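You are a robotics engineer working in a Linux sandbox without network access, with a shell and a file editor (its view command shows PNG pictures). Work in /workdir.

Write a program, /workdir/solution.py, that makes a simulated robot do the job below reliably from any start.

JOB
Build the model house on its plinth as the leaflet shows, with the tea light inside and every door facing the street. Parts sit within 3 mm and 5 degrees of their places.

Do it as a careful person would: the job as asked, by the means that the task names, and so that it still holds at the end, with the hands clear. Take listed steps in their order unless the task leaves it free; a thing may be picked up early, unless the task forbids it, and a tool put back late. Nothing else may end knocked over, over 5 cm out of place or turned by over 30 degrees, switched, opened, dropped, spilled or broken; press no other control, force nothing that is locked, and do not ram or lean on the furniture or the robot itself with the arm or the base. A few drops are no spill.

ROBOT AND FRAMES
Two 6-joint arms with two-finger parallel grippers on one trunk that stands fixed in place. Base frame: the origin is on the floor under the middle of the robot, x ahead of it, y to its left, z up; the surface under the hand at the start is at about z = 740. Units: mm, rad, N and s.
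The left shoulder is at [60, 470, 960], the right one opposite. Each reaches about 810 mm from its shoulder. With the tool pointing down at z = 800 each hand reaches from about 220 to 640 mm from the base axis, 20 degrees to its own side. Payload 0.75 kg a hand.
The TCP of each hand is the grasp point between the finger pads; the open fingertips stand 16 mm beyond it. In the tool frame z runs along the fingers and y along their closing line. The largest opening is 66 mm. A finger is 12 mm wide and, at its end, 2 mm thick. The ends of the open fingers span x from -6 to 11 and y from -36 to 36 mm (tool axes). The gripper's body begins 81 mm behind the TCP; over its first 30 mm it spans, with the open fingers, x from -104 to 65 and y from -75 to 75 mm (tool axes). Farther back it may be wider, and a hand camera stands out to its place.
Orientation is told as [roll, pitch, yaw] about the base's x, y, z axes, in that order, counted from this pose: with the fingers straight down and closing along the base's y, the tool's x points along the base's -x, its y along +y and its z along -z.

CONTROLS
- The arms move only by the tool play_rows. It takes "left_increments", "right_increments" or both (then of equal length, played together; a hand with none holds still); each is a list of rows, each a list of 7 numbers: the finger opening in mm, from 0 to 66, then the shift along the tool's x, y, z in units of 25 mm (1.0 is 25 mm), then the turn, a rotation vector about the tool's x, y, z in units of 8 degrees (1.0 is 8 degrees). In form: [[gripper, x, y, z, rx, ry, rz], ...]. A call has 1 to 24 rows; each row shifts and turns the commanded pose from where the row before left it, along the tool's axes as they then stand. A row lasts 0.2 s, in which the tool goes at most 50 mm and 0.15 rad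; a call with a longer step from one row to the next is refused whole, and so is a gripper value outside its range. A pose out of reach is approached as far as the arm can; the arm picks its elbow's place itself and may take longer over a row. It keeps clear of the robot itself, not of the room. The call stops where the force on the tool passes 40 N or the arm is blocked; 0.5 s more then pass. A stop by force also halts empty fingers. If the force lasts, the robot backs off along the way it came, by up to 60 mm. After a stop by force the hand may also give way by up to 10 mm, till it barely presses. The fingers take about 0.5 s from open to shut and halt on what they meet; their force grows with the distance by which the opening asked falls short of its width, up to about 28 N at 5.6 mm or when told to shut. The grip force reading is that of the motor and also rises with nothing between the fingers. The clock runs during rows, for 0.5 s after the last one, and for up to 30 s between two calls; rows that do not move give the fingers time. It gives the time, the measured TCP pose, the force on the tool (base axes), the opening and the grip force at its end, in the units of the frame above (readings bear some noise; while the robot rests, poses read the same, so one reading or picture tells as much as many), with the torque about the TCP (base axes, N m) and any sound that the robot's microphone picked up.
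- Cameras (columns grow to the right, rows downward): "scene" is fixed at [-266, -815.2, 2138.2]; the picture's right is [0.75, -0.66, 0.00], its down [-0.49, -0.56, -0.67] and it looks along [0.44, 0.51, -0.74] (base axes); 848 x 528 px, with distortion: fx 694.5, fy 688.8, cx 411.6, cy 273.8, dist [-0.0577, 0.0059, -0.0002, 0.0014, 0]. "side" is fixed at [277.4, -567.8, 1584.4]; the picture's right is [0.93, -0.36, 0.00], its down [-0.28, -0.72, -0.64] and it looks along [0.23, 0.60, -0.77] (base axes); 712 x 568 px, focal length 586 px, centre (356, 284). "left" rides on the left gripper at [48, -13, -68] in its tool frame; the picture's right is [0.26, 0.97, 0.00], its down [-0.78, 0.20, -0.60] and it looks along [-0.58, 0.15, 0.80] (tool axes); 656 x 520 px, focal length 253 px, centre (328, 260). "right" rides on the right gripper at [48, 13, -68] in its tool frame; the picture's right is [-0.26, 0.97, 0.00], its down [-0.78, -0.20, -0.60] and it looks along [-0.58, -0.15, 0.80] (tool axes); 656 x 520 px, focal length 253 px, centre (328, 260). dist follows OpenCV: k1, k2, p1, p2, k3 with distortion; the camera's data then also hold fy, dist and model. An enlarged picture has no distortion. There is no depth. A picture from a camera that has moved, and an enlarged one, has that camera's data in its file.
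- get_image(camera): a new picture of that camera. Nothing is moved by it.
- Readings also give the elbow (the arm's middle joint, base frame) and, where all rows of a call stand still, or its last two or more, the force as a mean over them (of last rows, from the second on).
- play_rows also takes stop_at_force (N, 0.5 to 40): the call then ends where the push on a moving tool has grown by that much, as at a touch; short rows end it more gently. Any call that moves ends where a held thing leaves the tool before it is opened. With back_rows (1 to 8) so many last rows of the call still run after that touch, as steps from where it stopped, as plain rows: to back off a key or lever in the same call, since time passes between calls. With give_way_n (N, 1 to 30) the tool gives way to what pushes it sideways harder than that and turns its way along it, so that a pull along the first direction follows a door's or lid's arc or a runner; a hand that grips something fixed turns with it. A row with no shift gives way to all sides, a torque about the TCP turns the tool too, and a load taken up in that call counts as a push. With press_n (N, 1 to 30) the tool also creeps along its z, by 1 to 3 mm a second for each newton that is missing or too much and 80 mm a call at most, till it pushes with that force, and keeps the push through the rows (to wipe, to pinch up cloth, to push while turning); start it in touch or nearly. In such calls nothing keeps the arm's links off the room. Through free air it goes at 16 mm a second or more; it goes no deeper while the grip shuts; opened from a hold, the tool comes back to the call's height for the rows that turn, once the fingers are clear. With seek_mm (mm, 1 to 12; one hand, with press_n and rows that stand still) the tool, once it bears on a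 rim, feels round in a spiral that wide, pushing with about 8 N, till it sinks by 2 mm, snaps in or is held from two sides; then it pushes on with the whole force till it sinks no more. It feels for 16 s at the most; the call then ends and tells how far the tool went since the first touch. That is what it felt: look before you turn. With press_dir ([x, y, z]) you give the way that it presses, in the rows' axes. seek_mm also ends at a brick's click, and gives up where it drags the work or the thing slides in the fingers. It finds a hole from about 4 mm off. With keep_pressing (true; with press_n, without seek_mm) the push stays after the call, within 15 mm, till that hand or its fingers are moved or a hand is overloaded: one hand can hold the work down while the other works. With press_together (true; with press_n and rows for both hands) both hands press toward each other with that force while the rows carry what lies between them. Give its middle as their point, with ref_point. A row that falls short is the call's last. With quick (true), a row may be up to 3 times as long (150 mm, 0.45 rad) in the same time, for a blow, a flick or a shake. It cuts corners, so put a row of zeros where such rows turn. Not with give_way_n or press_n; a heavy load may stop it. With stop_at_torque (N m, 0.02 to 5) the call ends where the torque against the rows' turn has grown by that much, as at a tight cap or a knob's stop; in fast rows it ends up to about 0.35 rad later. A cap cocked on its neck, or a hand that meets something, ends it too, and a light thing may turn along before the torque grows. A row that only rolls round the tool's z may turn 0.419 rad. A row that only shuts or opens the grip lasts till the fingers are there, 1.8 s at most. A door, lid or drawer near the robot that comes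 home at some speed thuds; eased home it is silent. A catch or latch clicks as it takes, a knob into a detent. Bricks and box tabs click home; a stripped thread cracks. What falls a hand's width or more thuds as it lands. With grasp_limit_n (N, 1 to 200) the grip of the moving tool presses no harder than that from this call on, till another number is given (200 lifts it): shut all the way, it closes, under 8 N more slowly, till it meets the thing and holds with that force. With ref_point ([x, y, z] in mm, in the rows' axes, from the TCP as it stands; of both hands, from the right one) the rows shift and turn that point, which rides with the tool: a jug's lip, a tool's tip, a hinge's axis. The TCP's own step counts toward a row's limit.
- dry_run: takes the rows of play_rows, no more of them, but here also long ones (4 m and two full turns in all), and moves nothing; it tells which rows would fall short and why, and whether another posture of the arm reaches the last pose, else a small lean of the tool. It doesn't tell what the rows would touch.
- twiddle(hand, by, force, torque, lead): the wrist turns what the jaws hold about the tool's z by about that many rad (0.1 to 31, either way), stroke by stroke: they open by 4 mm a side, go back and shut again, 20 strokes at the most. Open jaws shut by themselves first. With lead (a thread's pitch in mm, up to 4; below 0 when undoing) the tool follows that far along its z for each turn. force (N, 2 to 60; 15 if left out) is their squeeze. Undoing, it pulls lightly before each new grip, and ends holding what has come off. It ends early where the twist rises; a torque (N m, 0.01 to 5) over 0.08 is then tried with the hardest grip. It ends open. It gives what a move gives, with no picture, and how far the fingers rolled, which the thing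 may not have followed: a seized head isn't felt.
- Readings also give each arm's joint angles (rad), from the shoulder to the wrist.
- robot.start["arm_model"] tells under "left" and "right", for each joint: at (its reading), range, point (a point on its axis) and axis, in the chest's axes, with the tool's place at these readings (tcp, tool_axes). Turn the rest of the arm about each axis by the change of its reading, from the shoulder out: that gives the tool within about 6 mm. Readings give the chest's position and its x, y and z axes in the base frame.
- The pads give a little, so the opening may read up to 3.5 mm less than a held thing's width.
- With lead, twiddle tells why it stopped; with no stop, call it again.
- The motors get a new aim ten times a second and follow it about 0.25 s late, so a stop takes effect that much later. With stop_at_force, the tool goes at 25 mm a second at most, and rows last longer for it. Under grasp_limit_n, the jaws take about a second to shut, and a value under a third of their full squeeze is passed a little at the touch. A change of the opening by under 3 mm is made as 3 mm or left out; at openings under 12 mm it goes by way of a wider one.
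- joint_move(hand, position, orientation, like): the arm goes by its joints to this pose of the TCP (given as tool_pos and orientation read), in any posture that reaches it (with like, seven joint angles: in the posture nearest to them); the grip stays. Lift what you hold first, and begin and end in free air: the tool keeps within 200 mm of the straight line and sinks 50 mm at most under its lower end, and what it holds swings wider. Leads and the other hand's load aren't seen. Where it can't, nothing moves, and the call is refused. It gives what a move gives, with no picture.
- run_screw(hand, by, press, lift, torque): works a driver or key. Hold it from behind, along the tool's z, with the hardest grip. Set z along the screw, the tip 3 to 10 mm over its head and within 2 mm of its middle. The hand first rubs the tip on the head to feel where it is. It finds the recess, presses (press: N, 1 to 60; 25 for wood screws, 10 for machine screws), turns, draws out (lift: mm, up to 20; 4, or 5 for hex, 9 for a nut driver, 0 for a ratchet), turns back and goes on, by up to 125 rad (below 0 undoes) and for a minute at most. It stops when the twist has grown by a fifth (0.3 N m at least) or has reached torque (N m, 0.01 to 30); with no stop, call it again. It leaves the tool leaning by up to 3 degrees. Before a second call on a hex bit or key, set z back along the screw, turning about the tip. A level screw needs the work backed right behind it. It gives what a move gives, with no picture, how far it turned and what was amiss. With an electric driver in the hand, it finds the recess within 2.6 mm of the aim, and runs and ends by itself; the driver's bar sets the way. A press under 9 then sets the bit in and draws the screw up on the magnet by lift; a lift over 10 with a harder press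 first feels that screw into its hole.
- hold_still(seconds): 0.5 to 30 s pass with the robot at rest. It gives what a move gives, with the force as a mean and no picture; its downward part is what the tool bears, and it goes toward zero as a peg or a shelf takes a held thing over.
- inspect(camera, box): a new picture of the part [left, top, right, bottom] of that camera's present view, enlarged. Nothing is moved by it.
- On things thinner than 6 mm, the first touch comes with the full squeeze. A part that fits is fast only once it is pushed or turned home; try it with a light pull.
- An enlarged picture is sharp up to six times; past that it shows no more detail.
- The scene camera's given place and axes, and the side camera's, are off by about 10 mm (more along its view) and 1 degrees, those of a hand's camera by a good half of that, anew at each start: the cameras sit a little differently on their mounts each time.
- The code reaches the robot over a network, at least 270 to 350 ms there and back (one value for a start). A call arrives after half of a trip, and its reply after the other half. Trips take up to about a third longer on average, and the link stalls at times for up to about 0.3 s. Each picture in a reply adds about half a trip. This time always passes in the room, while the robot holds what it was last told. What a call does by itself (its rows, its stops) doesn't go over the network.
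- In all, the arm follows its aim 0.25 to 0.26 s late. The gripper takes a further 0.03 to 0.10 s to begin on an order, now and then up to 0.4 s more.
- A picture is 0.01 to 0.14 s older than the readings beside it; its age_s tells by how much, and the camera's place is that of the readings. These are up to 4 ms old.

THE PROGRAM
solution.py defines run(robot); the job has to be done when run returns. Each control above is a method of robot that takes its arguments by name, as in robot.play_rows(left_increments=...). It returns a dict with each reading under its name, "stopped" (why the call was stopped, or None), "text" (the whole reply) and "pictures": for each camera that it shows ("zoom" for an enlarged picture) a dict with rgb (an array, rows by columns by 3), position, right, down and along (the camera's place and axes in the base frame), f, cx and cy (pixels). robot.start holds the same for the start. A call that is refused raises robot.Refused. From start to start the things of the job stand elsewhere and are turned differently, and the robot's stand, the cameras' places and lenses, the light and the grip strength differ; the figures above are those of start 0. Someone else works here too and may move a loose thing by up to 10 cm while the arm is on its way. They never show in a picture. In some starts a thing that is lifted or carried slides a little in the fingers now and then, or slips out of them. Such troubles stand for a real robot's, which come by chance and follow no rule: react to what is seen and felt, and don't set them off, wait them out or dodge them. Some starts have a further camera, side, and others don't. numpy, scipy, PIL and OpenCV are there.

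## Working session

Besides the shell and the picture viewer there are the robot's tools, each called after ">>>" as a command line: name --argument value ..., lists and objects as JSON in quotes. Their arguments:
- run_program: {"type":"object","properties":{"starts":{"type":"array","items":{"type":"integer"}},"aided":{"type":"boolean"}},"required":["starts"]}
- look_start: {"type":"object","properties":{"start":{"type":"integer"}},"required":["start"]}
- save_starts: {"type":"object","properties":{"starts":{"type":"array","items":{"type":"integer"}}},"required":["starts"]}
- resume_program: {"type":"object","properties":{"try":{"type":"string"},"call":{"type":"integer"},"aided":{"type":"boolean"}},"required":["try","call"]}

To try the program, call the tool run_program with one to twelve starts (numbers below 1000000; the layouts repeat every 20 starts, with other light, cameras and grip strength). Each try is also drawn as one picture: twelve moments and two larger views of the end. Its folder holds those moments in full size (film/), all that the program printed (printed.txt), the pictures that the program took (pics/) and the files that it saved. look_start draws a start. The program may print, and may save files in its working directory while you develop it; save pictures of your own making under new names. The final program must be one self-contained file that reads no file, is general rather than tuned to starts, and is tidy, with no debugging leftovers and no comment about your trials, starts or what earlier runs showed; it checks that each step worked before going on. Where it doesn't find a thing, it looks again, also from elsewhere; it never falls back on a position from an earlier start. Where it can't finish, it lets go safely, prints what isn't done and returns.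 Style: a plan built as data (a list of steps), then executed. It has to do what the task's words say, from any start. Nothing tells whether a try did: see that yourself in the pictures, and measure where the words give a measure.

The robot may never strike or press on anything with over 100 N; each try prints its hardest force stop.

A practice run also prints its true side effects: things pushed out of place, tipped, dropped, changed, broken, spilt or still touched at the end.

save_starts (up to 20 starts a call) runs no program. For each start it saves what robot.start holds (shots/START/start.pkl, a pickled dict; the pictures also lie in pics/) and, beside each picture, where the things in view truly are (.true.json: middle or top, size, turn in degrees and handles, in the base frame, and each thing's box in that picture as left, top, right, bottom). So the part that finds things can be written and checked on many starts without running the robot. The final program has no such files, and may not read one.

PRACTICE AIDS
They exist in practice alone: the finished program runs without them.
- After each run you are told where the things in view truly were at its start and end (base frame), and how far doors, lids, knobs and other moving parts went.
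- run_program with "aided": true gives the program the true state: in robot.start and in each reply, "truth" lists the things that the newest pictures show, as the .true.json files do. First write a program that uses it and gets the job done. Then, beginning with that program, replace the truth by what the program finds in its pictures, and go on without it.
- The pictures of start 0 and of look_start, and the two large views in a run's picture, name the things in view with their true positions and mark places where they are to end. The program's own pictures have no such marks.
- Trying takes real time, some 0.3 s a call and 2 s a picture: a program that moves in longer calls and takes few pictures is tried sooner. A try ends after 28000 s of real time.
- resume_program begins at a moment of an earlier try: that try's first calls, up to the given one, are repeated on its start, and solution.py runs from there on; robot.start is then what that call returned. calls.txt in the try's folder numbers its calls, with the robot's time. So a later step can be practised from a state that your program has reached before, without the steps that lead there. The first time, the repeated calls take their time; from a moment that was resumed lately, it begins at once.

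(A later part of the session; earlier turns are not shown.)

```bash
cd /workdir; cat src/a_base.py src/b_mesh.py src/c_fit.py
```

```text
"""Builds the model house on its plinth, guided by the two hand cameras."""

import itertools
from collections import namedtuple

import cv2
import numpy as np
from scipy.spatial.transform import Rotation

# ----------------------------------------------------------------------------------------------
# Rigid motions, as 4 x 4 matrices. Lengths are in mm.
# ----------------------------------------------------------------------------------------------

DEG = np.pi / 180
UP = np.array([0.0, 0.0, 1.0])


def shift(x=0.0, y=0.0, z=0.0):
    pose = np.eye(4)
    pose[:3, 3] = x, y, z
    return pose


def turn(axis, angle):
    """The turn about axis 0, 1 or 2."""
    i, j = (axis + 1) % 3, (axis + 2) % 3
    pose = np.eye(4)
    pose[i, i] = pose[j, j] = np.cos(angle)
    pose[j, i] = np.sin(angle)
    pose[i, j] = -pose[j, i]
    return pose


def frame(position, axes):
    pose = shift(*position)
    pose[:3, :3] = axes
    return pose


def inv(pose):
    return frame(-pose[:3, :3].T @ pose[:3, 3], pose[:3, :3].T)


def apply(pose, points):
    return np.asarray(points, float) @ pose[:3, :3].T + pose[:3, 3]


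def nudged(pose, step):
    """The pose shifted by step[:3] and turned about its own origin by step[3:], in base axes."""
    turned = cv2.Rodrigues(np.array(step[3:], float))[0] @ pose[:3, :3]
    return frame(pose[:3, 3] + step[:3], turned)


def gap(pose, other):
    """The step that nudges the other pose onto this one."""
    spin = Rotation.from_matrix(pose[:3, :3] @ other[:3, :3].T).as_rotvec()
    return np.concatenate([pose[:3, 3] - other[:3, 3], spin])


def apart(pose, other):
    """Distance and angle between two poses."""
    step = gap(pose, other)
    return np.linalg.norm(step[:3]), np.linalg.norm(step[3:])


def heading(pose):
    return np.arctan2(pose[1, 0] - pose[0, 1], pose[0, 0] + pose[1, 1])


def unit(vectors):
    return vectors / np.maximum(np.linalg.norm(vectors, axis=-1, keepdims=True), 1e-9)


def spread(mm, degrees):
    """Standard deviations of a pose; each argument is one number or three."""
    return np.concatenate([np.broadcast_to(mm, 3), np.broadcast_to(degrees, 3) * DEG])
# ----------------------------------------------------------------------------------------------
# Shapes: coloured faces, with sample points on their edges and on the faces themselves
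# ----------------------------------------------------------------------------------------------

MATERIALS = ("table", "wood", "white", "paving", "grey", "dark", "brown", "steel", "yellow", "teal",
             "pink", "cream", "green", "leaf", "clay", "red", "blue", "flame", "other")
ANY = MATERIALS.index("other")
CREASE, ROUND, LINE = range(3)


def oblong(x0, x1, y0, y1, z):
    return np.array([[x0, y0, z], [x1, y0, z], [x1, y1, z], [x0, y1, z]], float)


def centred(depth, width, z):
    return oblong(-depth / 2, depth / 2, -width / 2, width / 2, z)


def circle(radius, z, corners=20):
    angles = np.arange(corners) * 2 * np.pi / corners
    return np.column_stack([radius * np.cos(angles), radius * np.sin(angles), np.full(corners, z)])


class Shape:
    def __init__(self, spacing=2.5):
        self.spacing = spacing
        self.polygons, self.strokes = [], []

    def face(self, corners, material, outlined=True):
        """A convex polygon, anticlockwise as seen from outside."""
        self.polygons.append((np.array(corners, float), MATERIALS.index(material), outlined))
        return self

    def loft(self, rings, materials, top=None, bottom=None, outlined=True):
        """The skin over a row of rings, with one material for each band or for all."""
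        if isinstance(materials, str):
            materials = [materials] * len(rings)
        for low, high, material in zip(rings, rings[1:], materials):
            for i in range(len(low)):
                self.face([low[i - 1], low[i], high[i], high[i - 1]], material, outlined)
        if top:
            self.face(rings[-1], top, outlined)
        if bottom:
            self.face(rings[0][::-1], bottom, outlined)
        return self

    def print_on_end(self, x, y0, y1, z0, z1, material):
        """A printed patch on the end wall at x."""
        corners = np.array([[x, y0, z0], [x, y1, z0], [x, y1, z1], [x, y0, z1]])
        return self.face(corners[::-1] if x < 0 else corners, material)

    def stroke(self, start, end, material):
        """A thin dark line on a level face."""
        self.strokes.append((np.array(start, float), np.array(end, float), MATERIALS.index(material)))

    def finish(self):
        normals = [unit(np.cross(p, np.roll(p, -1, 0)).sum(0)) for p, _, _ in self.polygons]
        quads = [(p[[0, i, i + 1, min(i + 2, len(p) - 1)]], normal, material)
                 for (p, material, _), normal in zip(self.polygons, normals)
                 for i in range(1, len(p) - 1, 2)]
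        self.quads, self.normals, self.materials = (np.array(column) for column in zip(*quads))
        corners = self.quads.reshape(-1, 3)
        self.low, self.high = corners.min(0), corners.max(0)
        self.middle = (self.low + self.high) / 2
        self.radius = np.linalg.norm(corners - self.middle, axis=1).max()
        self.sample_edges(normals)
        self.sample_faces()
        return self

    def sample_edges(self, normals):
        owners = {}
        for (corners, material, outlined), normal in zip(self.polygons, normals):
            for a, b in zip(corners, np.roll(corners, -1, 0)) if outlined else ():
                owners[tuple(a.round(2)), tuple(b.round(2))] = a, b, normal, material
        edges = [(a, b, UP, UP, material, material, LINE) for a, b, material in self.strokes]
        done = set()
        for (key_a, key_b), (a, b, normal, material) in owners.items():
            if (key_b, key_a) in done:
                continue
            done.add((key_a, key_b))
            other_normal, other = owners.get((key_b, key_a), (a, b, normal, ANY))[2:]
            smooth = other == material and normal @ other_normal > 0.78
            if not smooth or normal @ other_normal < 0.9999:
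                edges.append((a, b, normal, other_normal, material, other, ROUND if smooth else CREASE))
        samples = []
        for a, b, *rest in edges:
            count = int(np.linalg.norm(b - a) / self.spacing + 0.637)
            samples += [(a + (b - a) * (i + 0.5) / count, unit(b - a), *rest) for i in range(count)]
        (self.points, self.tangents, self.left_normals, self.right_normals,
         self.left, self.right, self.kinds) = (np.array(column) for column in zip(*samples))

    def sample_faces(self):
        """Spots spread evenly over the faces."""
        triangles = np.concatenate([self.quads[:, :3], self.quads[:, [0, 2, 3]]])
        sides = triangles[:, 1:] - triangles[:, :1]
        areas = np.linalg.norm(np.cross(sides[:, 0], sides[:, 1]), axis=1) / 2
        count = int(np.clip(areas.sum() / 12, 300, 1500))
        chosen = np.searchsorted(np.cumsum(areas), (np.arange(count) + 0.5) / count * areas.sum())
        weights = np.arange(count)[:, None] * [0.7548777, 0.5698403] % 1
        weights = np.where(weights.sum(1, keepdims=True) > 1, 1 - weights, weights)
        self.spots = triangles[chosen, 0] + np.einsum("nk,nkd->nd", weights, sides[chosen])
        self.spot_normals = self.normals[chosen % len(self.quads)]
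        self.spot_materials = self.materials[chosen % len(self.quads)]

    def hides(self, eye, points, slack=0.05):
        """Which of the points the shape hides from the eye; all in the shape's own frame."""
        rays = points - eye
        reach = np.linalg.norm(rays, axis=1)
        along = np.clip(rays @ (self.middle - eye) / reach ** 2, 0, 1)
        near = np.linalg.norm(eye + rays * along[:, None] - self.middle, axis=1) < self.radius
        hidden = np.zeros(len(points), bool)
        heights = np.einsum("fd,fd->f", eye - self.quads[:, 0], self.normals)
        facing = heights > 0
        if near.any() and facing.any():
            quads = self.quads[facing] - eye
            walls = unit(np.cross(quads, np.roll(quads, -1, 1)))
            rays = rays[near]
            behind = rays @ self.normals[facing].T + heights[facing] < -slack
            for k in range(4):
                behind &= rays @ walls[:, k].T < 1e-6
            hidden[near] = behind.any(1)
        return hidden
# ----------------------------------------------------------------------------------------------
# Fitting shapes to pictures
# ----------------------------------------------------------------------------------------------

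class Body:
    """Something with a pose, and with a belief about that pose (None: it is taken as known)."""

    def __init__(self, shape, pose, doubt=None):
        self.shape, self.pose = shape, pose
        self.believe(doubt)

    def believe(self, doubt):
        self.expected, self.doubt = self.pose, doubt
        return self


class View(Body):
    """A picture; its pose is the camera's."""

    def __init__(self, picture, pose, doubt=None, screens=(), balance=1.0):
        super().__init__(None, pose, doubt)
        self.rgb, self.f = picture["rgb"], picture["f"]
        self.centre = np.array([picture["cx"], picture["cy"]]) - 0.5
        self.size = np.array(self.rgb.shape[1::-1])
        self.screens, self.balance = screens, balance
        self.layers = {}

    def project(self, points):
        local = (points - self.pose[:3, 3]) @ self.pose[:3, :3]
        depth = np.maximum(local[..., 2], 1e-3)
        return local[..., :2] * (self.f / depth)[..., None] + self.centre, depth

    def contains(self, pixels, border=2):
        return ((pixels > border) & (pixels < self.size - 1 - border)).all(-1)

    def tones(self, blur):
        """The picture on a scale that gives shaded edges their due."""
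        if blur not in self.layers:
            tones = np.log(self.rgb.astype(np.float32) + 25)
            self.layers[blur] = cv2.GaussianBlur(tones, (0, 0), blur)
        return self.layers[blur]

    def sees(self, points, bodies):
        """Which points are in the picture, and behind neither a body nor the hand's own fingers."""
        seen = self.contains(self.project(points)[0])
        blockers = [(body.shape, body.pose) for body in bodies]
        for shape, pose in blockers + [(shape, self.pose @ pose) for shape, pose in self.screens]:
            local = inv(pose)
            seen[seen] = ~shape.hides(apply(local, self.pose[:3, 3]), apply(local, points[seen]))
        return seen


def lookup(image, pixels):
    pixels = pixels.astype(np.float32)
    return cv2.remap(image, pixels[..., 0], pixels[..., 1], cv2.INTER_LINEAR, borderMode=cv2.BORDER_REPLICATE)


class Outline:
    """The edge samples of one body that one view shows, and the image edges near them."""

    def __init__(self, view, body, bodies):
        self.view, self.body = view, body
        shape = body.shape
        to_eye = unit(apply(inv(body.pose), view.pose[:3, 3]) - shape.points)
        left = np.einsum("nd,nd->n", to_eye, shape.left_normals)
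        right = np.einsum("nd,nd->n", to_eye, shape.right_normals)
        shown = np.where(shape.kinds == ROUND, left * right < 0, np.maximum(left, right) > 0.1)
        shown &= np.abs(np.einsum("nd,nd->n", to_eye, shape.tangents)) < 0.96
        shown[shown] = view.sees(apply(body.pose, shape.points[shown]), bodies)
        self.index = np.flatnonzero(shown)
        self.left = np.where(left > 0, shape.left, ANY)[shown]
        self.right = np.where(right > 0, shape.right, ANY)[shown]
        self.outer = (left * right < 0)[shown]

    def place(self):
        self.points = apply(self.body.pose, self.body.shape.points[self.index])
        pixels, self.depth = self.view.project(self.points)
        return pixels

    def search(self, reach):
        """Rates every place within reach (mm) across each edge sample as an image edge."""
        view, shape = self.view, self.body.shape
        self.anchors = self.place()
        ahead = self.points + 0.1 * shape.tangents[self.index] @ self.body.pose[:3, :3].T
        along = unit(view.project(ahead)[0] - self.anchors)
        self.across = np.column_stack([-along[:, 1], along[:, 0]])
        self.scale = view.f / self.depth
        span = max(reach * np.median(self.scale), 3.0)
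        stride = 1 if span < 24 else 2 if span < 60 else 3
        steps = np.arange(-int(span / stride) - 3, int(span / stride) + 4) * stride
        line = self.anchors[:, None] + steps[:, None] * self.across[:, None]
        tones = view.tones(0.6 * stride)
        profile = sum(lookup(tones, line + k * stride * along[:, None]) for k in (-2, -1, 0, 1, 2)) / 5
        step = np.linalg.norm(profile[:, 3:-1] - profile[:, 1:-3], axis=2)
        ridge = (profile[:, 4:] + profile[:, :-4] - 2 * profile[:, 2:-2]).mean(2) * 1.5
        strength = np.where((shape.kinds[self.index] == LINE)[:, None], np.maximum(ridge, 0), step)
        before, peak, after = strength[:, :-2], strength[:, 1:-1], strength[:, 2:]
        bend = np.maximum(2 * peak - before - after, 1e-6)
        self.offsets = steps[3:-3] + stride * np.clip(0.5 * (after - before) / bend, -0.5, 0.5)
        self.merits = np.where((peak >= before) & (peak > after), peak ** 2 / (peak ** 2 + 0.08 ** 2), 0)
        self.merits *= view.contains(line[:, 3:-3], 1)
        self.merits *= self.colour_merit(line)

    def colour_merit(self, line):
        return 1.0

    def pull(self, width):
        """For each sample, the likely offset (px) of its image edge, and how sure the match is."""
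        moved = np.einsum("nd,nd->n", self.place() - self.anchors, self.across)
        offsets = self.offsets - moved[:, None]
        self.widths = np.hypot(width * self.scale, 0.5)
        weights = self.merits * np.exp(-0.5 * (offsets / self.widths[:, None]) ** 2)
        total = weights.sum(1)
        return (weights * offsets).sum(1) / (total + 1e-9), total / (total + 0.15)

    def slopes(self):
        """How far (px) each sample moves across its edge for a shift of it in the base frame."""
        view = self.view
        slant = (view.project(self.points)[0] - view.centre) / view.f
        local = np.column_stack([self.across, -np.einsum("nd,nd->n", self.across, slant)])
        return local * (view.f / self.depth)[:, None] @ view.pose[:3, :3].T


def fit(views, bodies, others=(), reach=3.0, finest=0.15):
    """Moves the doubtful bodies and views till the bodies' edges lie on image edges.

    The others only hide things. Gives the outlines, and leaves an error estimate on what moved.
    """
    free = [item for item in (*views, *bodies) if item.doubt is not None]
    slots = {id(item): slice(6 * i, 6 * i + 6) for i, item in enumerate(free)}
    widths = np.geomspace(reach, finest, max(2, int(np.log(reach / finest) / 0.45) + 2))
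    outlines = []
    for level, width in enumerate(widths):
        if level % 2 == 0:
            outlines = [Outline(view, body, (*bodies, *others)) for view in views for body in bodies]
            outlines = [outline for outline in outlines if len(outline.index) > 3]
            for outline in outlines:
                outline.search(2.5 * width + 0.5)
        for _ in range(4):
            hessian, gradient = np.zeros((6 * len(free),) * 2), np.zeros(6 * len(free))
            for item in free:
                slot = slots[id(item)]
                hessian[slot, slot] += np.diag(item.doubt ** -2.0)
                gradient[slot] += gap(item.expected, item.pose) / item.doubt ** 2
            for outline in outlines:
                offsets, sureness = outline.pull(width)
                slopes = outline.slopes()
                jacobian = np.zeros((len(offsets), len(gradient)))
                for item, sign in (outline.body, 1), (outline.view, -1):
                    if item.doubt is not None:
                        levers = np.cross(outline.points - item.pose[:3, 3], slopes)
                        jacobian[:, slots[id(item)]] = sign * np.hstack([slopes, levers])
                weighted = jacobian.T * (0.25 * sureness / outline.widths ** 2)
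                hessian += weighted @ jacobian
                gradient += weighted @ offsets
            covariance = np.linalg.inv(hessian)
            step = covariance @ gradient
            for item in free:
                item.pose = nudged(item.pose, 1.3 * step[slots[id(item)]])
    for item in free:
        item.covariance = covariance[slots[id(item)], slots[id(item)]]
    for outline in outlines:
        outline.misses, outline.support = outline.pull(finest)
    return outlines
```

```bash
cd /workdir; cat src/d_kin.py src/e_parts.py
```

```text
# ----------------------------------------------------------------------------------------------
# The arm's geometry, as read and as it truly is
# ----------------------------------------------------------------------------------------------

UPPER_ARM, ELBOW_SET, FOREARM, HAND = 300.0, 60.0, 300.0, 199.75
FINGERS_DOWN = np.diag([-1.0, 1.0, -1.0])
LEAST = np.array([-2.0, -1.2, 0.6, -2.4, 0.25, -2.95])
MOST = np.array([2.0, 1.19, 2.8, 2.4, 2.1, 2.95])
FAULT_SPREAD = np.concatenate([[0.03, 0.03, 0.03, 0.05, 0.04, 0.04], spread(4, 0.5), spread(5, 0.7)])


def forward(joints):
    """The tool's pose from the shoulder."""
    q1, q2, q3, q4, q5, q6 = joints
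    elbow = turn(2, q1) @ turn(1, q2) @ shift(ELBOW_SET, 0, UPPER_ARM)
    wrist = elbow @ turn(1, q3) @ shift(z=FOREARM) @ turn(2, q4)
    return wrist @ turn(1, q5) @ turn(2, q6) @ shift(z=HAND)


def backward(poses):
    """The joint angles, elbow up, for one or many poses from the shoulder."""
    axes = poses[..., :3, :3]
    x, y, z = np.moveaxis(poses[..., :3, 3] - HAND * axes[..., 2], -1, 0)
    upper = np.hypot(UPPER_ARM, ELBOW_SET)
    bend = np.arccos(np.clip((x * x + y * y + z * z - upper ** 2 - FOREARM ** 2) / (2 * upper * FOREARM), -1, 1))
    slope = np.arctan2(np.hypot(x, y), z) - np.arctan2(FOREARM * np.sin(bend), upper + FOREARM * np.cos(bend))
    q1, lean = np.arctan2(y, x), np.arctan2(ELBOW_SET, UPPER_ARM)
    outward = np.cos(q1)[..., None] * axes[..., 0, :] + np.sin(q1)[..., None] * axes[..., 1, :]
    across = np.cos(q1)[..., None] * axes[..., 1, :] - np.sin(q1)[..., None] * axes[..., 0, :]
    cosine, sine = np.cos(slope + bend)[..., None], np.sin(slope + bend)[..., None]
    below, along = cosine * outward - sine * axes[..., 2, :], sine * outward + cosine * axes[..., 2, :]
    return np.stack([q1, slope - lean, bend + lean, np.arctan2(across[..., 2], below[..., 2]),
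                     np.arccos(np.clip(along[..., 2], -1, 1)), np.arctan2(along[..., 1], -along[..., 0])], -1)


def workable(joints):
    return ((joints > LEAST) & (joints < MOST)).all(-1)


def tool_reading(reply, hand):
    axes = Rotation.from_euler("xyz", reply[hand + "_orientation"]).as_matrix() @ FINGERS_DOWN
    return frame(reply[hand + "_tool_pos"], axes)


def camera_reading(picture):
    left, _, right = np.linalg.svd(np.column_stack([picture["right"], picture["down"], picture["along"]]))
    return frame(picture["position"], left @ right)


class Linkage:
    """Relates an arm's readings to where its camera and fingers truly are.

    The faults (joint zeros, the shoulder's seat, the camera's mount) are learnt from sightings of the plinth.
    """

    def __init__(self, start, hand):
        self.shoulder = shift(*np.add(start["chest position"], start["arm_model"][hand]["point"][1]))
        self.mount = inv(tool_reading(start, hand)) @ camera_reading(start["pictures"][hand])
        self.tool_in_camera = inv(self.mount)
        self.sightings = []
        self.adopt(np.zeros(18))
        self.covariance = np.diag(FAULT_SPREAD ** 2)

    def adopt(self, faults):
        self.faults = faults
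        self.true_shoulder = nudged(self.shoulder, faults[6:12])
        self.true_mount = nudged(self.mount, faults[12:])

    def as_read(self, joints):
        return self.shoulder @ forward(joints)

    def joints_read(self, pose):
        return backward(inv(self.shoulder) @ pose)

    def camera(self, joints):
        return self.true_shoulder @ forward(joints + self.faults[:6]) @ self.true_mount

    def tool(self, joints):
        return self.camera(joints) @ self.tool_in_camera

    def joints_for(self, tools):
        """The readings at which the tool truly has these poses."""
        flanges = tools @ inv(self.true_mount @ self.tool_in_camera)
        return backward(inv(self.true_shoulder) @ flanges) - self.faults[:6]

    def sensitivity(self, joints):
        """How the camera's pose depends on the faults."""
        faults, here, columns = self.faults, self.camera(joints), []
        for step in np.diag(FAULT_SPREAD * 1e-3):
            self.adopt(faults + step)
            columns.append(gap(self.camera(joints), here))
        self.adopt(faults)
        return np.column_stack(columns) / (FAULT_SPREAD * 1e-3)

    def learn(self, joints, camera, covariance):
        """Takes in that the camera was seen to have this pose at these readings."""
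        weight = np.linalg.inv(covariance + np.diag(spread(0.25, 0.04) ** 2))
        self.sightings.append((joints, camera, weight))
        for _ in range(3):
            hessian, gradient = np.diag(FAULT_SPREAD ** -2), -self.faults / FAULT_SPREAD ** 2
            for joints, camera, weight in self.sightings:
                miss, slopes = gap(camera, self.camera(joints)), self.sensitivity(joints)
                trust = 1 / (1 + miss @ weight @ miss / 25) if len(self.sightings) > 4 else 1
                hessian += trust * slopes.T @ weight @ slopes
                gradient += trust * slopes.T @ weight @ miss
            self.covariance = np.linalg.inv(hessian)
            self.adopt(self.faults + self.covariance @ gradient)
# ----------------------------------------------------------------------------------------------
# The kit. A part's frame has x toward the back of the house, y to the left, and z up from its base.
# ----------------------------------------------------------------------------------------------

X, Y, Z = np.eye(3)
Pinch = namedtuple("Pinch", "point axis width cost")


def block(x0, x1, y0, y1, z0, z1, rounding=0.0):
    """A solid box whose upright edges may be rounded."""
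    return [(x0 + x1) / 2, (y0 + y1) / 2, (z0 + z1) / 2, (x1 - x0) / 2, (y1 - y0) / 2, (z1 - z0) / 2, rounding]


def slab(depth, width, z0, z1, x=0.0, y=0.0):
    return block(x - depth / 2, x + depth / 2, y - width / 2, y + width / 2, z0, z1)


def rod(radius, z0, z1):
    return block(-radius, radius, -radius, radius, z0, z1, radius)


def rim(depth, width, wall, z0, z1):
    return ([slab(wall, width, z0, z1, x=side * (depth - wall) / 2) for side in (-1, 1)]
            + [slab(depth, wall, z0, z1, y=side * (width - wall) / 2) for side in (-1, 1)])


class Kind:
    """A sort of thing: its look, the room it takes, where it can be pinched and how it can lie.

    turns is its symmetry about z; ups are its own directions that can point up when it is at rest.
    """

    def __init__(self, shape, solids, pinches=(), turns=1, ups=(Z,)):
        self.shape, self.solids = shape.finish(), np.array(solids, float)
        self.pinches, self.turns, self.ups = pinches, turns, ups


def spigot(shape, depth, z0, z1, x=0.0):
    """A chamfered wooden tongue from z0 to z1, which may point up or down."""
    knee = z1 - 1.5 * np.sign(z1 - z0)
    rings = [ring + [x, 0, 0] for ring in (centred(depth, 42.2, z0), centred(depth, 42.2, knee),
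                                           centred(depth - 2.9, 39.3, z1))]
    return shape.loft(rings, "wood", top="wood") if z1 > z0 else shape.loft(rings[::-1], "wood", bottom="wood")


def plinth_kind():
    shape = Shape(4.0).loft([centred(150, 130, -PLINTH_HEIGHT), centred(150, 130, 0)], "brown", outlined=False)
    shape.face(oblong(-75, -63, -65, 65, 0), "grey").face(oblong(-63, 75, -65, 65, 0), "paving")
    for i in range(9):
        shape.stroke([-63, 13 * i - 52, 0], [75, 13 * i - 52, 0], "paving")
        shape.stroke([15 * i - 60, -65, 0], [15 * i - 60, 65, 0], "paving")
    shape.face(centred(8.3, 8.3, 0.06) + LAMP_HOLE, "dark")
    shape.loft([centred(36.2, 42.2, 0) + HOUSE_SITE, centred(36.2, 42.2, 4.8) + HOUSE_SITE], "wood", top="wood")
    shape.face(circle(15.6, 4.86, 24) + HOUSE_SITE, "paving")
    pads = HOUSE_SITE[0] - 27.1, HOUSE_SITE[0] + 27.1
    for x in pads:
        spigot(shape, 18, 0, 8, x)
    return Kind(shape, [slab(150, 130, -PLINTH_HEIGHT, 0), slab(72.2, 42.2, 0, 4.8, HOUSE_SITE[0]),
                        *(slab(18, 42.2, 0, 8, x) for x in pads)])


def board_kind():
    return Kind(Shape(8.0).loft([centred(210, 260, 0), centred(210, 260, BOARD_HEIGHT)], "wood", top="wood"),
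                [slab(210, 260, 0, BOARD_HEIGHT)], turns=2)


def storey_kind(colour, prints):
    shape = Shape().loft([centred(80, 50, 0), centred(80, 50, 46), centred(73, 43, 46), centred(73, 43, 0),
                          centred(80, 50, 0)], colour)
    for y0, y1, z0, z1, material in prints:
        shape.print_on_end(-40.1, y0, y1, z0, z1, material)
    pinches = [Pinch((x, 0, z), Y, 50, abs(x) / 12 + abs(z - 28) / 20) for x in (-24, -12, 0, 12, 24) for z in (14, 30)]
    pinches += [Pinch((x, 0, z), X, 3.5, 5) for x in (-38.25, 38.25) for z in (11, 35)]
    pinches += [Pinch((x, y, z), Y, 3.5, 5 + abs(x) / 12) for x in (-20, 0, 20) for y in (-23.25, 23.25)
                for z in (11, 35)]
    pinches += [Pinch((x, 0, 23), Z, 46, 4) for x in (-37, 37)]
    pinches += [Pinch((0, y, 23), Z, 46, 2) for y in (-22, 22)]
    return Kind(shape, rim(80, 50, 3.5, 0, 46), pinches, ups=(Z, -Z, Y, -Y, X, -X))


def floor_kind():
    shape = Shape().loft([oblong(-66, 42, -27, 27, z) for z in (6, 11)], "white", top="white", bottom="white")
    spigot(spigot(shape, 72.2, 11, 19), 72.2, 6, 0)
    rails = (-65.8, -63.9, -26.8, 26.8), (-63.9, -41.5, -26.8, -24.9), (-63.9, -41.5, 24.9, 26.8)
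    for rail in rails:
        shape.loft([oblong(*rail, 20.7), oblong(*rail, 22.5)], "dark", top="dark")
    pinches = [Pinch((x, 0, 10), Y, 54, abs(x + 6) / 12) for x in (-30, -18, -6, 6, 18, 30)]
    pinches += [Pinch((-64.85, y, 18), X, 2, 10) for y in (-8, 0, 8)]
    solids = [block(-66, 42, -27, 27, 6, 11), slab(72.2, 42.2, 0, 19), *(block(*rail, 11, 22.5) for rail in rails)]
    return Kind(shape, solids, pinches, ups=(Z, -Z))


def roof_kind():
    shape = Shape().loft([centred(84, 54, z) for z in (6, 11, 19)], ["white", "grey"], bottom="white")
    spigot(shape, 72.2, 6, 0)
    for x in -BAY, BAY:
        bay = [centred(37.5, 48, z) + [x, 0, 0] for z in (19, 11)]
        shape.loft([centred(42, 54, 19) + [np.sign(x) * 21, 0, 0], *bay], "grey", top="white")
    pinches = [Pinch((x, 0, 11.5), Y, 54, abs(x) / 12) for x in (-24, -12, 0, 12, 24)]
    pinches += [Pinch((x, 0, 17.5), X, 3, 8) for x in (-40.5, 0, 40.5)]
    solids = [slab(72.2, 42.2, 0, 6), slab(84, 54, 6, 11), slab(3, 54, 11, 19), *rim(84, 54, 3, 11, 19)]
    return Kind(shape, solids, pinches, turns=2, ups=(Z, -Z, X, Y))


def hut_kind():
    shape = Shape().loft([centred(36.7, 46.8, z) for z in (1.5, 29.5)], "white", bottom="white")
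    shape.loft([centred(38.7, 47.5, 29.5), centred(38.7, 47.5, 30.5), centred(2, 47.5, 42.7)], "red", "red", "red")
    shape.print_on_end(-18.45, -9.9, 9.9, 1.5, 26.4, "green").print_on_end(-18.55, -6.1, 6.1, 16, 23.3, "cream")
    pinches = [Pinch((x, 0, 21), Y, 47, abs(x) / 8) for x in (-8, 0, 8)]
    pinches += [Pinch((0, y, 21), X, 38, 2 + abs(y) / 8) for y in (-10, 0, 10)]
    solids = [slab(36.7, 46.8, 0, 30), slab(36.7, 46.8, 30, 34), slab(22, 46.8, 34, 39), slab(10, 46.8, 39, 43)]
    return Kind(shape, solids, pinches, ups=(Z, Y, -Y, X, -X))


def tank_kind():
    shape = Shape().loft([centred(36.7, 46.8, z) for z in (1.5, 14)], "blue", top="blue", bottom="blue")
    drum = shift(z=26.1) @ turn(0, np.pi / 2)
    shape.loft([apply(drum, circle(r, z)) for r, z in ((3, -23.7), (14, -20), (14, 20), (3, 23.7))],
               "steel", top="steel", bottom="steel")
    shape.loft([circle(5, 39, 10), circle(5, 42.2, 10)], "blue", top="blue")
    pinches = [Pinch((x, 0, z), Y, 47, abs(x) / 8 + cost) for x in (-6, 0, 6) for z, cost in ((10, 0), (16, 1))]
    pinches += [Pinch((0, y, 8), X, 37, 2 + abs(y) / 8) for y in (-10, 0, 10)]
    solids = [slab(36.7, 46.8, 0, 14), slab(28, 46.8, 14, 36), slab(18, 44, 36, 42)]
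    return Kind(shape, solids, pinches, turns=2, ups=(Z, Y, X))


def trough_kind():
    shape = Shape().loft([centred(21.3, 46, z) for z in (1.3, 21.7)], "clay", top="clay", bottom="clay")
    ring = np.sign(circle(1, 0, 16)) * np.abs(circle(1, 0, 16)) ** 0.6
    shape.loft([ring * [9.5 * size, 12.5 + 9.5 * size, 0] + [0, 0, z]
                for size, z in ((1, 21.7), (0.95, 26.3), (0.6, 31))], "leaf", top="leaf")
    pinches = [Pinch((x, 0, z), Y, 46, abs(x) / 8 + cost) for x in (-3, 0, 3) for z, cost in ((12, 0), (20, 0.5))]
    pinches += [Pinch((0, y, 14), X, 21.3, 1 + abs(y) / 8) for y in (-10, 0, 10)]
    return Kind(shape, [slab(21.3, 46, 0, 22), slab(19, 44, 22, 31)], pinches, turns=2, ups=(Z, X, Y, -Z))


def around(z, width, cost):
    """Pinches from all sides on something round."""
    return [Pinch((0, 0, z), turn(2, angle)[:3, 1], width, cost) for angle in np.arange(12) * 15 * DEG]


def tea_light_kind():
    shape = Shape().loft([circle(15, 0, 24), circle(15, 18.6, 24)], "white", top="white", bottom="white")
    shape.loft([circle(r, z, 10) for r, z in ((2.5, 18.6), (4.4, 24.2), (0.8, 36))], "flame", top="flame")
    return Kind(shape, [rod(15, 0, 18.6), rod(4.4, 18.6, 36)], around(13.5, 30, 0), turns=24, ups=(Z, X))


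def lamp_kind():
    profile = ((7.8, 14), (7.8, 18), (5.7, 20), (5.4, 44.5), (3.4, 47.5), (3.1, 99.5), (5, 99.5), (8.5, 113.5),
               (10.4, 113.5), (1, 121))
    shape = Shape().loft([circle(r, z, 12) for r, z in profile], ["dark"] * 6 + ["cream", "dark", "dark"], "dark")
    shape.loft([centred(7.4, 7.4, 0), centred(7.4, 7.4, 14)], "dark", bottom="dark")
    solids = [rod(4, 0, 14), rod(7.8, 14, 19), rod(5.5, 19, 46), rod(3.3, 46, 100), rod(10, 100, 121)]
    return Kind(shape, solids, around(36, 11, 0) + around(62, 6.6, 2), turns=4, ups=(Z, X))


def holder_kind():
    return Kind(Shape().loft([centred(27.5, 27.5, 0), centred(27.5, 27.5, HOLDER_HEIGHT)], "wood", top="wood"),
                [slab(27.5, 27.5, 0, HOLDER_HEIGHT)], turns=4)


TABLE_HEIGHT, PLINTH_HEIGHT, BOARD_HEIGHT, HOLDER_HEIGHT = 740.0, 26.0, 8.0, 16.0
HOUSE_SITE, LAMP_HOLE, BAY = np.array([22.2, 0, 0]), np.array([-50.0, -48, 0]), 20.25
SHOP_FRONT = (-22.1, 22.1, 33.8, 42.5, "red"), (-20.2, 20.2, 20.7, 33.8, "grey"), (-20.2, 20.2, 0, 20.7, "cream")
FLAT_FRONT = ((-19.2, 19.2, 36.8, 39.9, "white"), (-17.6, -8.1, 0, 36.7, "green"), (-8.1, 8.1, 0, 36.7, "cream"),
              (8.1, 17.6, 0, 36.7, "green"))
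KINDS = {"plinth": plinth_kind(), "board": board_kind(), "holder": holder_kind(), "tea light": tea_light_kind(),
         "shop storey": storey_kind("yellow", SHOP_FRONT), "teal storey": storey_kind("teal", FLAT_FRONT),
         "pink storey": storey_kind("pink", FLAT_FRONT), "floor": floor_kind(), "trough": trough_kind(),
         "roof": roof_kind(), "hut": hut_kind(), "tank": tank_kind(), "lamp": lamp_kind()}


class Thing(Body):
    def __init__(self, name, pose):
        self.name, self.kind = name, KINDS[name]
        super().__init__(self.kind.shape, pose)

    @property
    def middle(self):
        return apply(self.pose, self.shape.middle)
```

```bash
cd /workdir; cat src/f_room.py src/g_arm.py; cat dev/e5.py dev/lab.py dev/build.py dev/common.py dev/t2.py dev/l1.py
```

```text
# ----------------------------------------------------------------------------------------------
# The gripper's outline, and the room around it
# ----------------------------------------------------------------------------------------------

WIDEST = 66.0
PAD = np.array([3.3, 0.0, 13.0])
FINGER = (oblong(-19, 21, 7, 25, -72), oblong(-25.5, 27.5, 5.5, 24, -44), oblong(-16.5, 19, 4, 19.5, -23.3),
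          oblong(-1.6, 8.2, 0, 1.7, 16.7))
FINGER_OUTLINE = oblong(-16, 16.2, 4.04, 19.3, -23.3), FINGER[-1]


def finger_shape(rings, margin=0.0):
    grown = [ring + margin * np.array([[-1, -1, 0], [1, -1, 0], [1, 1, 0], [-1, 1, 0]]) for ring in rings]
    grown[-1] = grown[-1] + margin * Z
    return Shape(2.0).loft(grown, "dark", top="dark").finish()


def finger_seats(opening):
    """Where the two fingers sit in the tool's frame; the second is mirrored."""
    return shift(y=opening / 2), shift(y=-opening / 2) @ np.diag([1.0, -1, 1, 1])


def skin(rings, spacing):
    """Points all over a row of rings."""
    def between(a, b):
        return np.linspace(a, b, int(np.linalg.norm(b - a, axis=-1).max() / spacing) + 2)
    layers = np.concatenate([between(low, high) for low, high in zip(rings, rings[1:])])
    return np.concatenate([between(ring[i - 1], ring[i])[1:] for ring in layers for i in range(len(ring))])


FINGER_SCREEN = finger_shape(FINGER, 0.7)
FINGER_POINTS = np.concatenate([skin(FINGER[:3], 12), skin(FINGER[2:], 3.5)])
PALM_POINTS = np.concatenate([
    skin([oblong(-18, 24, -75, 75, z) for z in (-96, -71)], 14),
    skin([oblong(-38, 12, -20, 20, z) for z in (-130, -84)], 16),
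    skin([oblong(-82, -50, -29, 29, -136), oblong(-106, -52, -29, 29, -115), oblong(-104, -96, -29, 29, -94)], 14),
    skin([circle(40, -235, 10), circle(40, -132, 10)], 22)])
CAMERA_POINTS = skin([oblong(-7, 7, -10, 10, -23), oblong(-11, 11, -11, 11, -12), oblong(-5, 5, -9, 9, -1)], 10)


def gripper_cloud(opening, camera):
    """Points on the gripper in the tool's frame, and the extra room that each asks for."""
    points = np.concatenate([*(apply(seat, FINGER_POINTS) for seat in finger_seats(opening)), PALM_POINTS,
                             CAMERA_POINTS + camera + [7.5, 0, 2]])
    return points, np.interp(points[:, 2], [-140, -70, -20], [9, 5, 0])


def distance_to(solids, points):
    beyond = np.abs(points[:, None] - solids[:, :3]) - solids[:, 3:6]
    flat = beyond[..., :2] + solids[:, 6:]
    side = np.hypot(*np.maximum(flat, 0).transpose(2, 0, 1)) + np.minimum(flat.max(-1), 0) - solids[:, 6]
    height = beyond[..., 2]
    return (np.hypot(np.maximum(side, 0), np.maximum(height, 0)) + np.minimum(np.maximum(side, height), 0)).min(1)


def clearance(cloud, tools, things, enough=25.0, table=True):
    """The least room between the cloud, at any of the tool poses, and the table or the things."""
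    points = np.concatenate([apply(tool, cloud[0]) for tool in tools])
    extra = np.tile(cloud[1], len(tools))
    room = min(enough, (points[:, 2] - extra).min() - TABLE_HEIGHT) if table else enough
    for thing in things:
        local = apply(inv(thing.pose), points)
        reach = (thing.shape.high - thing.shape.low) / 2 + 2
        near = (np.abs(local - thing.shape.middle) - reach).max(1) - extra < room
        if near.any():
            room = min(room, (distance_to(thing.kind.solids, local[near]) - extra[near]).min())
    return room
# ----------------------------------------------------------------------------------------------
# Moving an arm and taking pictures with it
# ----------------------------------------------------------------------------------------------

SHOULDER_LIFT = np.array([0.0, -1, 0, 0, 0, 0])
JOINT_PLAY = np.array([0.009, 0.008, 0.013, 0.010, 0.005, 0.011])
PLAY_PER_REACH = np.array([0, 2.8e-5, 0, 0, 0, 0])
CLEAR_SIGHT = turn(0, 0.5)
BRISK, CAREFUL, GENTLE = 44.0, 14.0, 6.0


class Mishap(Exception):
    """A step did not go as planned."""


class Arm:
    def __init__(self, robot, hand):
        self.robot, self.hand = robot, hand
        self.side = 1 if hand == "left" else -1
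        self.link = Linkage(robot.start, hand)
        self.asked, self.load, self.balance = WIDEST, None, np.zeros(3)
        self.read(robot.start)
        self.anchor()

    def read(self, reply):
        self.joints = self.link.joints_read(tool_reading(reply, self.hand))
        self.opening = reply[self.hand + "_opening"]

    @property
    def tool(self):
        return self.link.tool(self.joints)

    def play_widths(self):
        return JOINT_PLAY + PLAY_PER_REACH * np.hypot(*forward(self.joints)[:2, 3])

    def anchor(self):
        """Takes it that the arm is told to be where it is."""
        self.command = self.joints
        self.lag = np.outer([-0.5, 0.5], self.play_widths())

    def send(self, commands):
        """Plays one row for each set of joint angles."""
        for first in range(0, len(commands), 24):
            rows = []
            for command in commands[first:first + 24]:
                step = inv(forward(self.command)) @ forward(command)
                spin = Rotation.from_matrix(step[:3, :3]).as_rotvec()
                rows.append([float(value) for value in (self.asked, *step[:3, 3] / 25, *spin / (8 * DEG))])
                self.command = command
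            reply = self.robot.play_rows(**{self.hand + "_increments": rows})
            self.read(reply)
            if reply["stopped"] or "out of reach" in reply["text"]:
                self.anchor()
                raise Mishap(f"the {self.hand} arm stopped: {reply['stopped'] or 'out of reach'}")

    def set_fingers(self, opening):
        self.asked = float(np.clip(opening, 0, WIDEST))
        self.send([self.command] * 2)

    def glide(self, stops, pace):
        """Goes through the stops in joint space, leading each joint by the lag that its friction causes."""
        corners, start, here, lag = [self.command], self.joints, self.joints, self.joints - self.command
        ways = np.zeros(6)
        for stop in stops:
            way = np.sign(stop - here) * (np.abs(stop - here) > [6e-4, 1.5e-3, 2.5e-3, 3e-3, 2.5e-3, 4e-3])
            lag = np.select([way > 0, way < 0], self.lag, lag)
            ways = np.where(way != 0, way, ways)
            corners += [here - lag, np.where(way != 0, stop, here) - lag]
            here = np.where(way != 0, stop, here)
        self.send(paced(corners, pace))
        self.learn_lag(ways, self.joints - start)

    def learn_lag(self, ways, moved):
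        lag, widths = self.joints - self.command, self.play_widths()
        for joint in np.flatnonzero(ways):
            pushed, way = int(ways[joint] < 0), ways[joint]
            if abs(moved[joint]) > 0.04:
                self.lag[:, joint] = lag[joint]
                self.lag[1 - pushed, joint] += way * widths[joint]
            elif moved[joint] * way < 6e-4:
                self.lag[pushed, joint] = lag[joint] - way * 8e-4
            else:
                self.lag[pushed, joint] += 0.7 * (lag[joint] - self.lag[pushed, joint])
        self.lag = np.array([np.minimum(self.lag[0], lag), np.maximum(self.lag[1], lag)])

    def slide(self, goal, pace=CAREFUL):
        """Takes the tool straight to the goal."""
        start = self.tool
        step = gap(goal, start)
        count = int(np.linalg.norm(step[:3]) / 20) + 1
        stops = self.link.joints_for(np.array([nudged(start, step * (i + 1) / count) for i in range(count)]))
        self.glide(within_reach(stops), pace)

    def cloud(self, opening=None):
        """The gripper with what it holds."""
        points, extra = gripper_cloud(self.opening if opening is None else opening, self.link.true_mount[:3, 3])
        if self.load:
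            held = apply(self.load.grip, self.load.thing.shape.points[::2])
            points, extra = np.concatenate([points, held]), np.concatenate([extra, np.zeros(len(held))])
        return points, extra

    def route(self, goal, things):
        """The stops of a way to the goal that clears the things: as low as is safe, else as clear as can be."""
        cloud, ends = self.cloud(), (self.joints, goal)
        tools = [self.link.tool(joints) for joints in ends]
        wanted = min(20, *(clearance(cloud, [tool], things) - 1 for tool in tools))
        best = -np.inf, None
        for height, fold in itertools.product((0, 120, 170, 220, 280, 340), (0, 0.5)):
            raised = [joints + SHOULDER_LIFT * max(0, TABLE_HEIGHT + height - tool[2, 3])
                      / np.hypot(*forward(joints)[:2, 3]) for joints, tool in zip(ends, tools)]
            middle = np.mean(raised, 0) + fold * np.array([0, -0.7, 1, 0, 0, 0])
            stops = [raised[0], middle, raised[1], goal]
            room = clearance(cloud, [self.link.tool(joints) for joints in paced([self.joints, *stops], 20)], things)
            high = clearance(cloud, [self.link.tool(joints) for joints in paced(stops[:3], 20)], things)
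            if room >= wanted and high >= 20:
                return stops
            best = max(best, (min(room - wanted, high - 20), stops), key=lambda rated: rated[0])
        if best[0] < -15:
            raise Mishap(f"the {self.hand} arm finds no clear way")
        return best[1]

    def travel(self, goal, things):
        self.glide(self.route(goal, things), BRISK)

    def viewpoints(self, target, sights):
        """Joint angles that show the target clear of the fingers, by sight (azimuth, dip, range) and roll."""
        cameras = [shift(*target) @ turn(2, azimuth * DEG) @ turn(1, (90 + dip) * DEG) @ shift(z=-distance)
                   @ turn(2, (90 + roll) * DEG) @ inv(CLEAR_SIGHT)
                   for azimuth, dip, distance, roll in sights]
        return self.link.joints_for(np.array(cameras) @ self.link.tool_in_camera)

    def snap(self, points=None, margin=0.0):
        """A picture, enlarged as far as it still holds the points with a margin (mm) around them."""
        camera = self.robot.start["pictures"][self.hand]
        box = zoom_box(View(camera, self.link.camera(self.joints)), points, margin)
        if box:
            picture = self.robot.inspect(camera=self.hand, box=box)["pictures"]["zoom"]
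        else:
            picture = self.robot.get_image(camera=self.hand)["pictures"][self.hand]
        joints = self.link.joints_read(camera_reading(picture) @ inv(self.link.mount))
        screens = [(FINGER_SCREEN, self.link.tool_in_camera @ seat) for seat in finger_seats(self.opening)]
        view = View(picture, self.link.camera(joints), screens=screens, balance=self.balance)
        view.joints = joints
        return view


def within_reach(joints):
    return np.clip(joints, LEAST - [0, 0, 0.15, 0.1, 0.15, 0.05], MOST + 0.02)


def paced(corners, pace):
    """Joint angles, one set a row, along the corners; the tool speeds up to the pace (mm a row) and slows again."""
    fine = np.concatenate([np.linspace(a, b, int(np.abs(b - a).max() / 0.05) + 2)[1:]
                           for a, b in zip([corners[0], *corners], corners)])
    poses = np.array([forward(joints) for joints in fine])
    shifts = np.linalg.norm(np.diff(poses[:, :3, 3], axis=0), axis=1)
    spins = np.linalg.norm(np.diff(poses[:, :3, :3], axis=0), axis=(1, 2)) / np.sqrt(2)
    effort = np.concatenate([[0], np.cumsum(np.maximum(shifts, 310 * spins) / pace + 1e-9)])
    for count in itertools.count(1):
        speeds = np.minimum(np.minimum(np.arange(count) + 1, count - np.arange(count)) / 2.5, 1)
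        if speeds.sum() >= effort[-1]:
            break
    marks = np.cumsum(speeds) * effort[-1] / speeds.sum()
    return np.column_stack([np.interp(marks, effort, angles) for angles in fine.T])


def zoom_box(view, points, margin):
    if points is None:
        return None
    pixels, depth = view.project(points)
    border = (margin * view.f / np.maximum(depth, 20))[:, None]
    low, high = np.clip((pixels - border).min(0), 0, view.size), np.clip((pixels + border).max(0), 0, view.size)
    share = max(0.2, *(high - low) / view.size)
    if share > 0.85:
        return None
    corner = np.clip((low + high - share * view.size) / 2, 0, (1 - share) * view.size)
    return [int(value) for value in (*corner, *(corner + share * view.size))]
import pickle
def run(robot):
    arms={h:Arm(robot,h) for h in('left','right')}; out=[]
    pl=Thing('plinth',shift(548,-22,766))
    home={h:a.link.joints_read(frame([330,a.side*330,1000.],FINGERS_DOWN)) for h,a in arms.items()}
    for h,a in arms.items(): a.travel(home[h],[])
    for h,a in arms.items():
        s=-a.side; B=[560,-240*s,750]; P=[548,-22,766]
        for tag,T,(az,dip,d,roll) in (('find',[550,0,750],(45,55,330,0)),('cal',P,(5,45,270,30)),('cal',P,(70,55,280,170)),('cal',P,(90,50,270,-45)),
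              ('board',B,(55,55,300,0)),('board',B,(10,75,300,0)),('board',B,(-30,52,320,0))):
            q=a.viewpoints(T,[(az*s,dip,d,roll*s)])[0]
            if not workable(q): print('no',h,az,q.round(2)); continue
            a.travel(q,[pl])
            v=a.snap(apply(pl.pose,pl.shape.points),40) if tag=='cal' else a.snap()
            out.append(dict(h=h,tag=tag,joints=v.joints,pic=dict(rgb=v.rgb,f=v.f,cx=v.centre[0]+.5,cy=v.centre[1]+.5),opening=a.opening))
        a.travel(home[h],[pl])
    pickle.dump((robot.start,out),open('log.pkl','wb'))
from common import *
load('a_','b_','c_','d_','e_','f_','g_',g=globals())
NAMES={'flower trough':'trough','balcony floor':'floor','roof terrace':'roof','stair hut':'hut','water tank':'tank','street lamp':'lamp','storey board':'board','balcony board':'board'}
def truth(s):
    T={}
    for f in sorted(glob.glob(f'/workdir/shots/{s%20}/pics/*.true.json')):
        for t in json.load(open(f))['things']: T[(t['name'],tuple(t['centre']))]=t
    out=[]
    for t in T.values():
        n=NAMES.get(t['name'],t['name'])
        if n not in KINDS: continue
        k=KINDS[n]; c=np.array(t['centre']); mid=k.shape.middle.copy()
        if n=='floor': mid[2]=11.75
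        if n in('hut','tank','trough'): mid[2]=t['size'][2]/2
        if n=='board': c[2]=744
        th=Thing(n,shift(*c)@turn(2,(t['yaw']+90)*DEG)@shift(*-mid)); th.tilt=t.get('tilt',0); th.centre=c; out.append(th)
        if n=='lamp': h=Thing('holder',th.pose@shift(z=-2)); h.tilt=0; h.centre=h.middle; out.append(h)
    return out
def mkview(link,p):
    v=View(p['pic'],link.camera(p['joints']),screens=[(FINGER_SCREEN,link.tool_in_camera@s) for s in finger_seats(p['opening'])]); v.joints=p['joints']; v.h=p['h']; v.tag=p['tag']; return v
import glob,sys
files=sorted(glob.glob('/workdir/src/*.py'))+['/workdir/dev/'+a for a in sys.argv[1:]]
open('/workdir/solution.py','w').write('\n\n'.join(open(f).read() for f in files))
import sys,glob,pickle,json,time
sys.path.insert(0,'/workdir/dev')
def load(*names,g=None):
    for n in names:
        for f in sorted(glob.glob(f'/workdir/src/{n}*.py')): exec(compile(open(f).read(),f,'exec'),g)
from mont import montage
import numpy as np, cv2
np.set_printoptions(precision=2,suppress=True,linewidth=200)
def campose(pic):
    U,_,V=np.linalg.svd(np.column_stack([pic['right'],pic['down'],pic['along']])); T=np.eye(4); T[:3,:3]=U@V; T[:3,3]=pic['position']; return T
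def draw(view,outs,k=1):
    im=cv2.resize(view.rgb,None,fx=k,fy=k,interpolation=cv2.INTER_CUBIC) if k!=1 else view.rgb.copy()
    for o in outs:
        if o.view is not view: continue
        sup=getattr(o,'support',np.ones(len(o.index)))
        for u,s in zip(o.place(),sup):
            u=(u+0.5)*k-0.5
            cv2.circle(im,(int(round(u[0]*16)),int(round(u[1]*16))),18,(0,255,0) if s>0.5 else (255,0,255),-1,cv2.LINE_AA,4)
    return im
from common import *
exec(open('solution.py').read())
class R:
    start=pickle.load(open('shots/0/start.pkl','rb')); n=0
    def __init__(s): s.T={h:tool_reading(s.start,h) for h in('left','right')}
    def play_rows(s,**k):
        for key,rows in k.items():
            h=key.split('_')[0]
            for r in rows:
                assert np.linalg.norm(r[1:4])*25<=50 and np.linalg.norm(r[4:])*8*DEG<=.15,r
                s.T[h]=s.T[h]@nudged(np.eye(4),np.r_[np.array(r[1:4])*25,np.array(r[4:])*8*DEG]); s.n+=1
        return {h+'_tool_pos':s.T[h][:3,3],h+'_orientation':Rotation.from_matrix(s.T[h][:3,:3]@FINGERS_DOWN).as_euler('xyz'),h+'_opening':66,'stopped':None,'text':''}
    def get_image(s,camera): return s.start
    def inspect(s,camera,box): print(box); return {'pictures':{'zoom':s.start['pictures'][camera]}}
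import os; os.chdir('/tmp'); r=R(); t=time.time(); run(r); print(r.n,time.time()-t)
from lab import *
src=open('dev/fitdims.py').read(); exec(src[src.index('def coarse'):src.index('LOG,PICS')])
PL=shift(548,-22,766); D={}
for s in range(10):
    st,P=pickle.load(open(f'runs/007_start{s}/log.pkl','rb')); views=[]; F={}
    for h in('left','right'):
        k=Linkage(st,h); sup=[]
        for p in [p for p in P if p['h']==h and p['tag']=='cal']+[p for p in P if p['h']==h and p['tag']=='find']:
            v=mkview(k,p); b=Thing('plinth',PL); coarse(v,b,rng=45 if len(k.sightings)<2 else 15,rot=(-5,-2.5,0,2.5,5) if len(k.sightings)<2 else (0,))
            b.believe(spread(20,10)); fit([v],[b],reach=3,finest=0.8); b.believe(spread(20,10)); o=fit([v],[b],reach=1.5)[0]; sup.append(o.support.mean())
            v.pose=PL@inv(b.pose)@v.pose; v.believe(spread(10,3)); fit([v],[Thing('plinth',PL)],reach=0.5)
            k.learn(v.joints,v.pose,v.covariance)
        print(s,h,np.array(sup),np.array([apart(c,k.camera(q))[0] for q,c,w in k.sightings]),np.sqrt(np.diag(v.covariance))[:3]); F[h]=k.faults
        views+=[mkview(k,p) for p in P if p['h']==h]
    things=truth(s)+[Thing('plinth',PL)]; things[-1].tilt=0
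    for t in things:
        if t.tilt<5 and t.name!='plinth':
            p0=t.pose; t.believe(spread(2,2)); o=fit(views,[t],[x for x in things if x is not t],reach=1.5,finest=0.3); t.believe(None); t.moved=gap(t.pose,p0)
    D[s]=dict(faults=F,things=[(t.name,t.pose,t.tilt,getattr(t,'moved',None)) for t in things])
pickle.dump(D,open('dev/lab.pkl','wb'))
import collections
M=collections.defaultdict(list)
for d in D.values():
    for n,p,t,m in d['things']:
        if m is not None: M[n].append(m)
for n,m in M.items(): m=np.array(m); print(n,len(m),m[:,:3].mean(0),m[:,:3].std(0),m[:,3:].std(0)/DEG)
```

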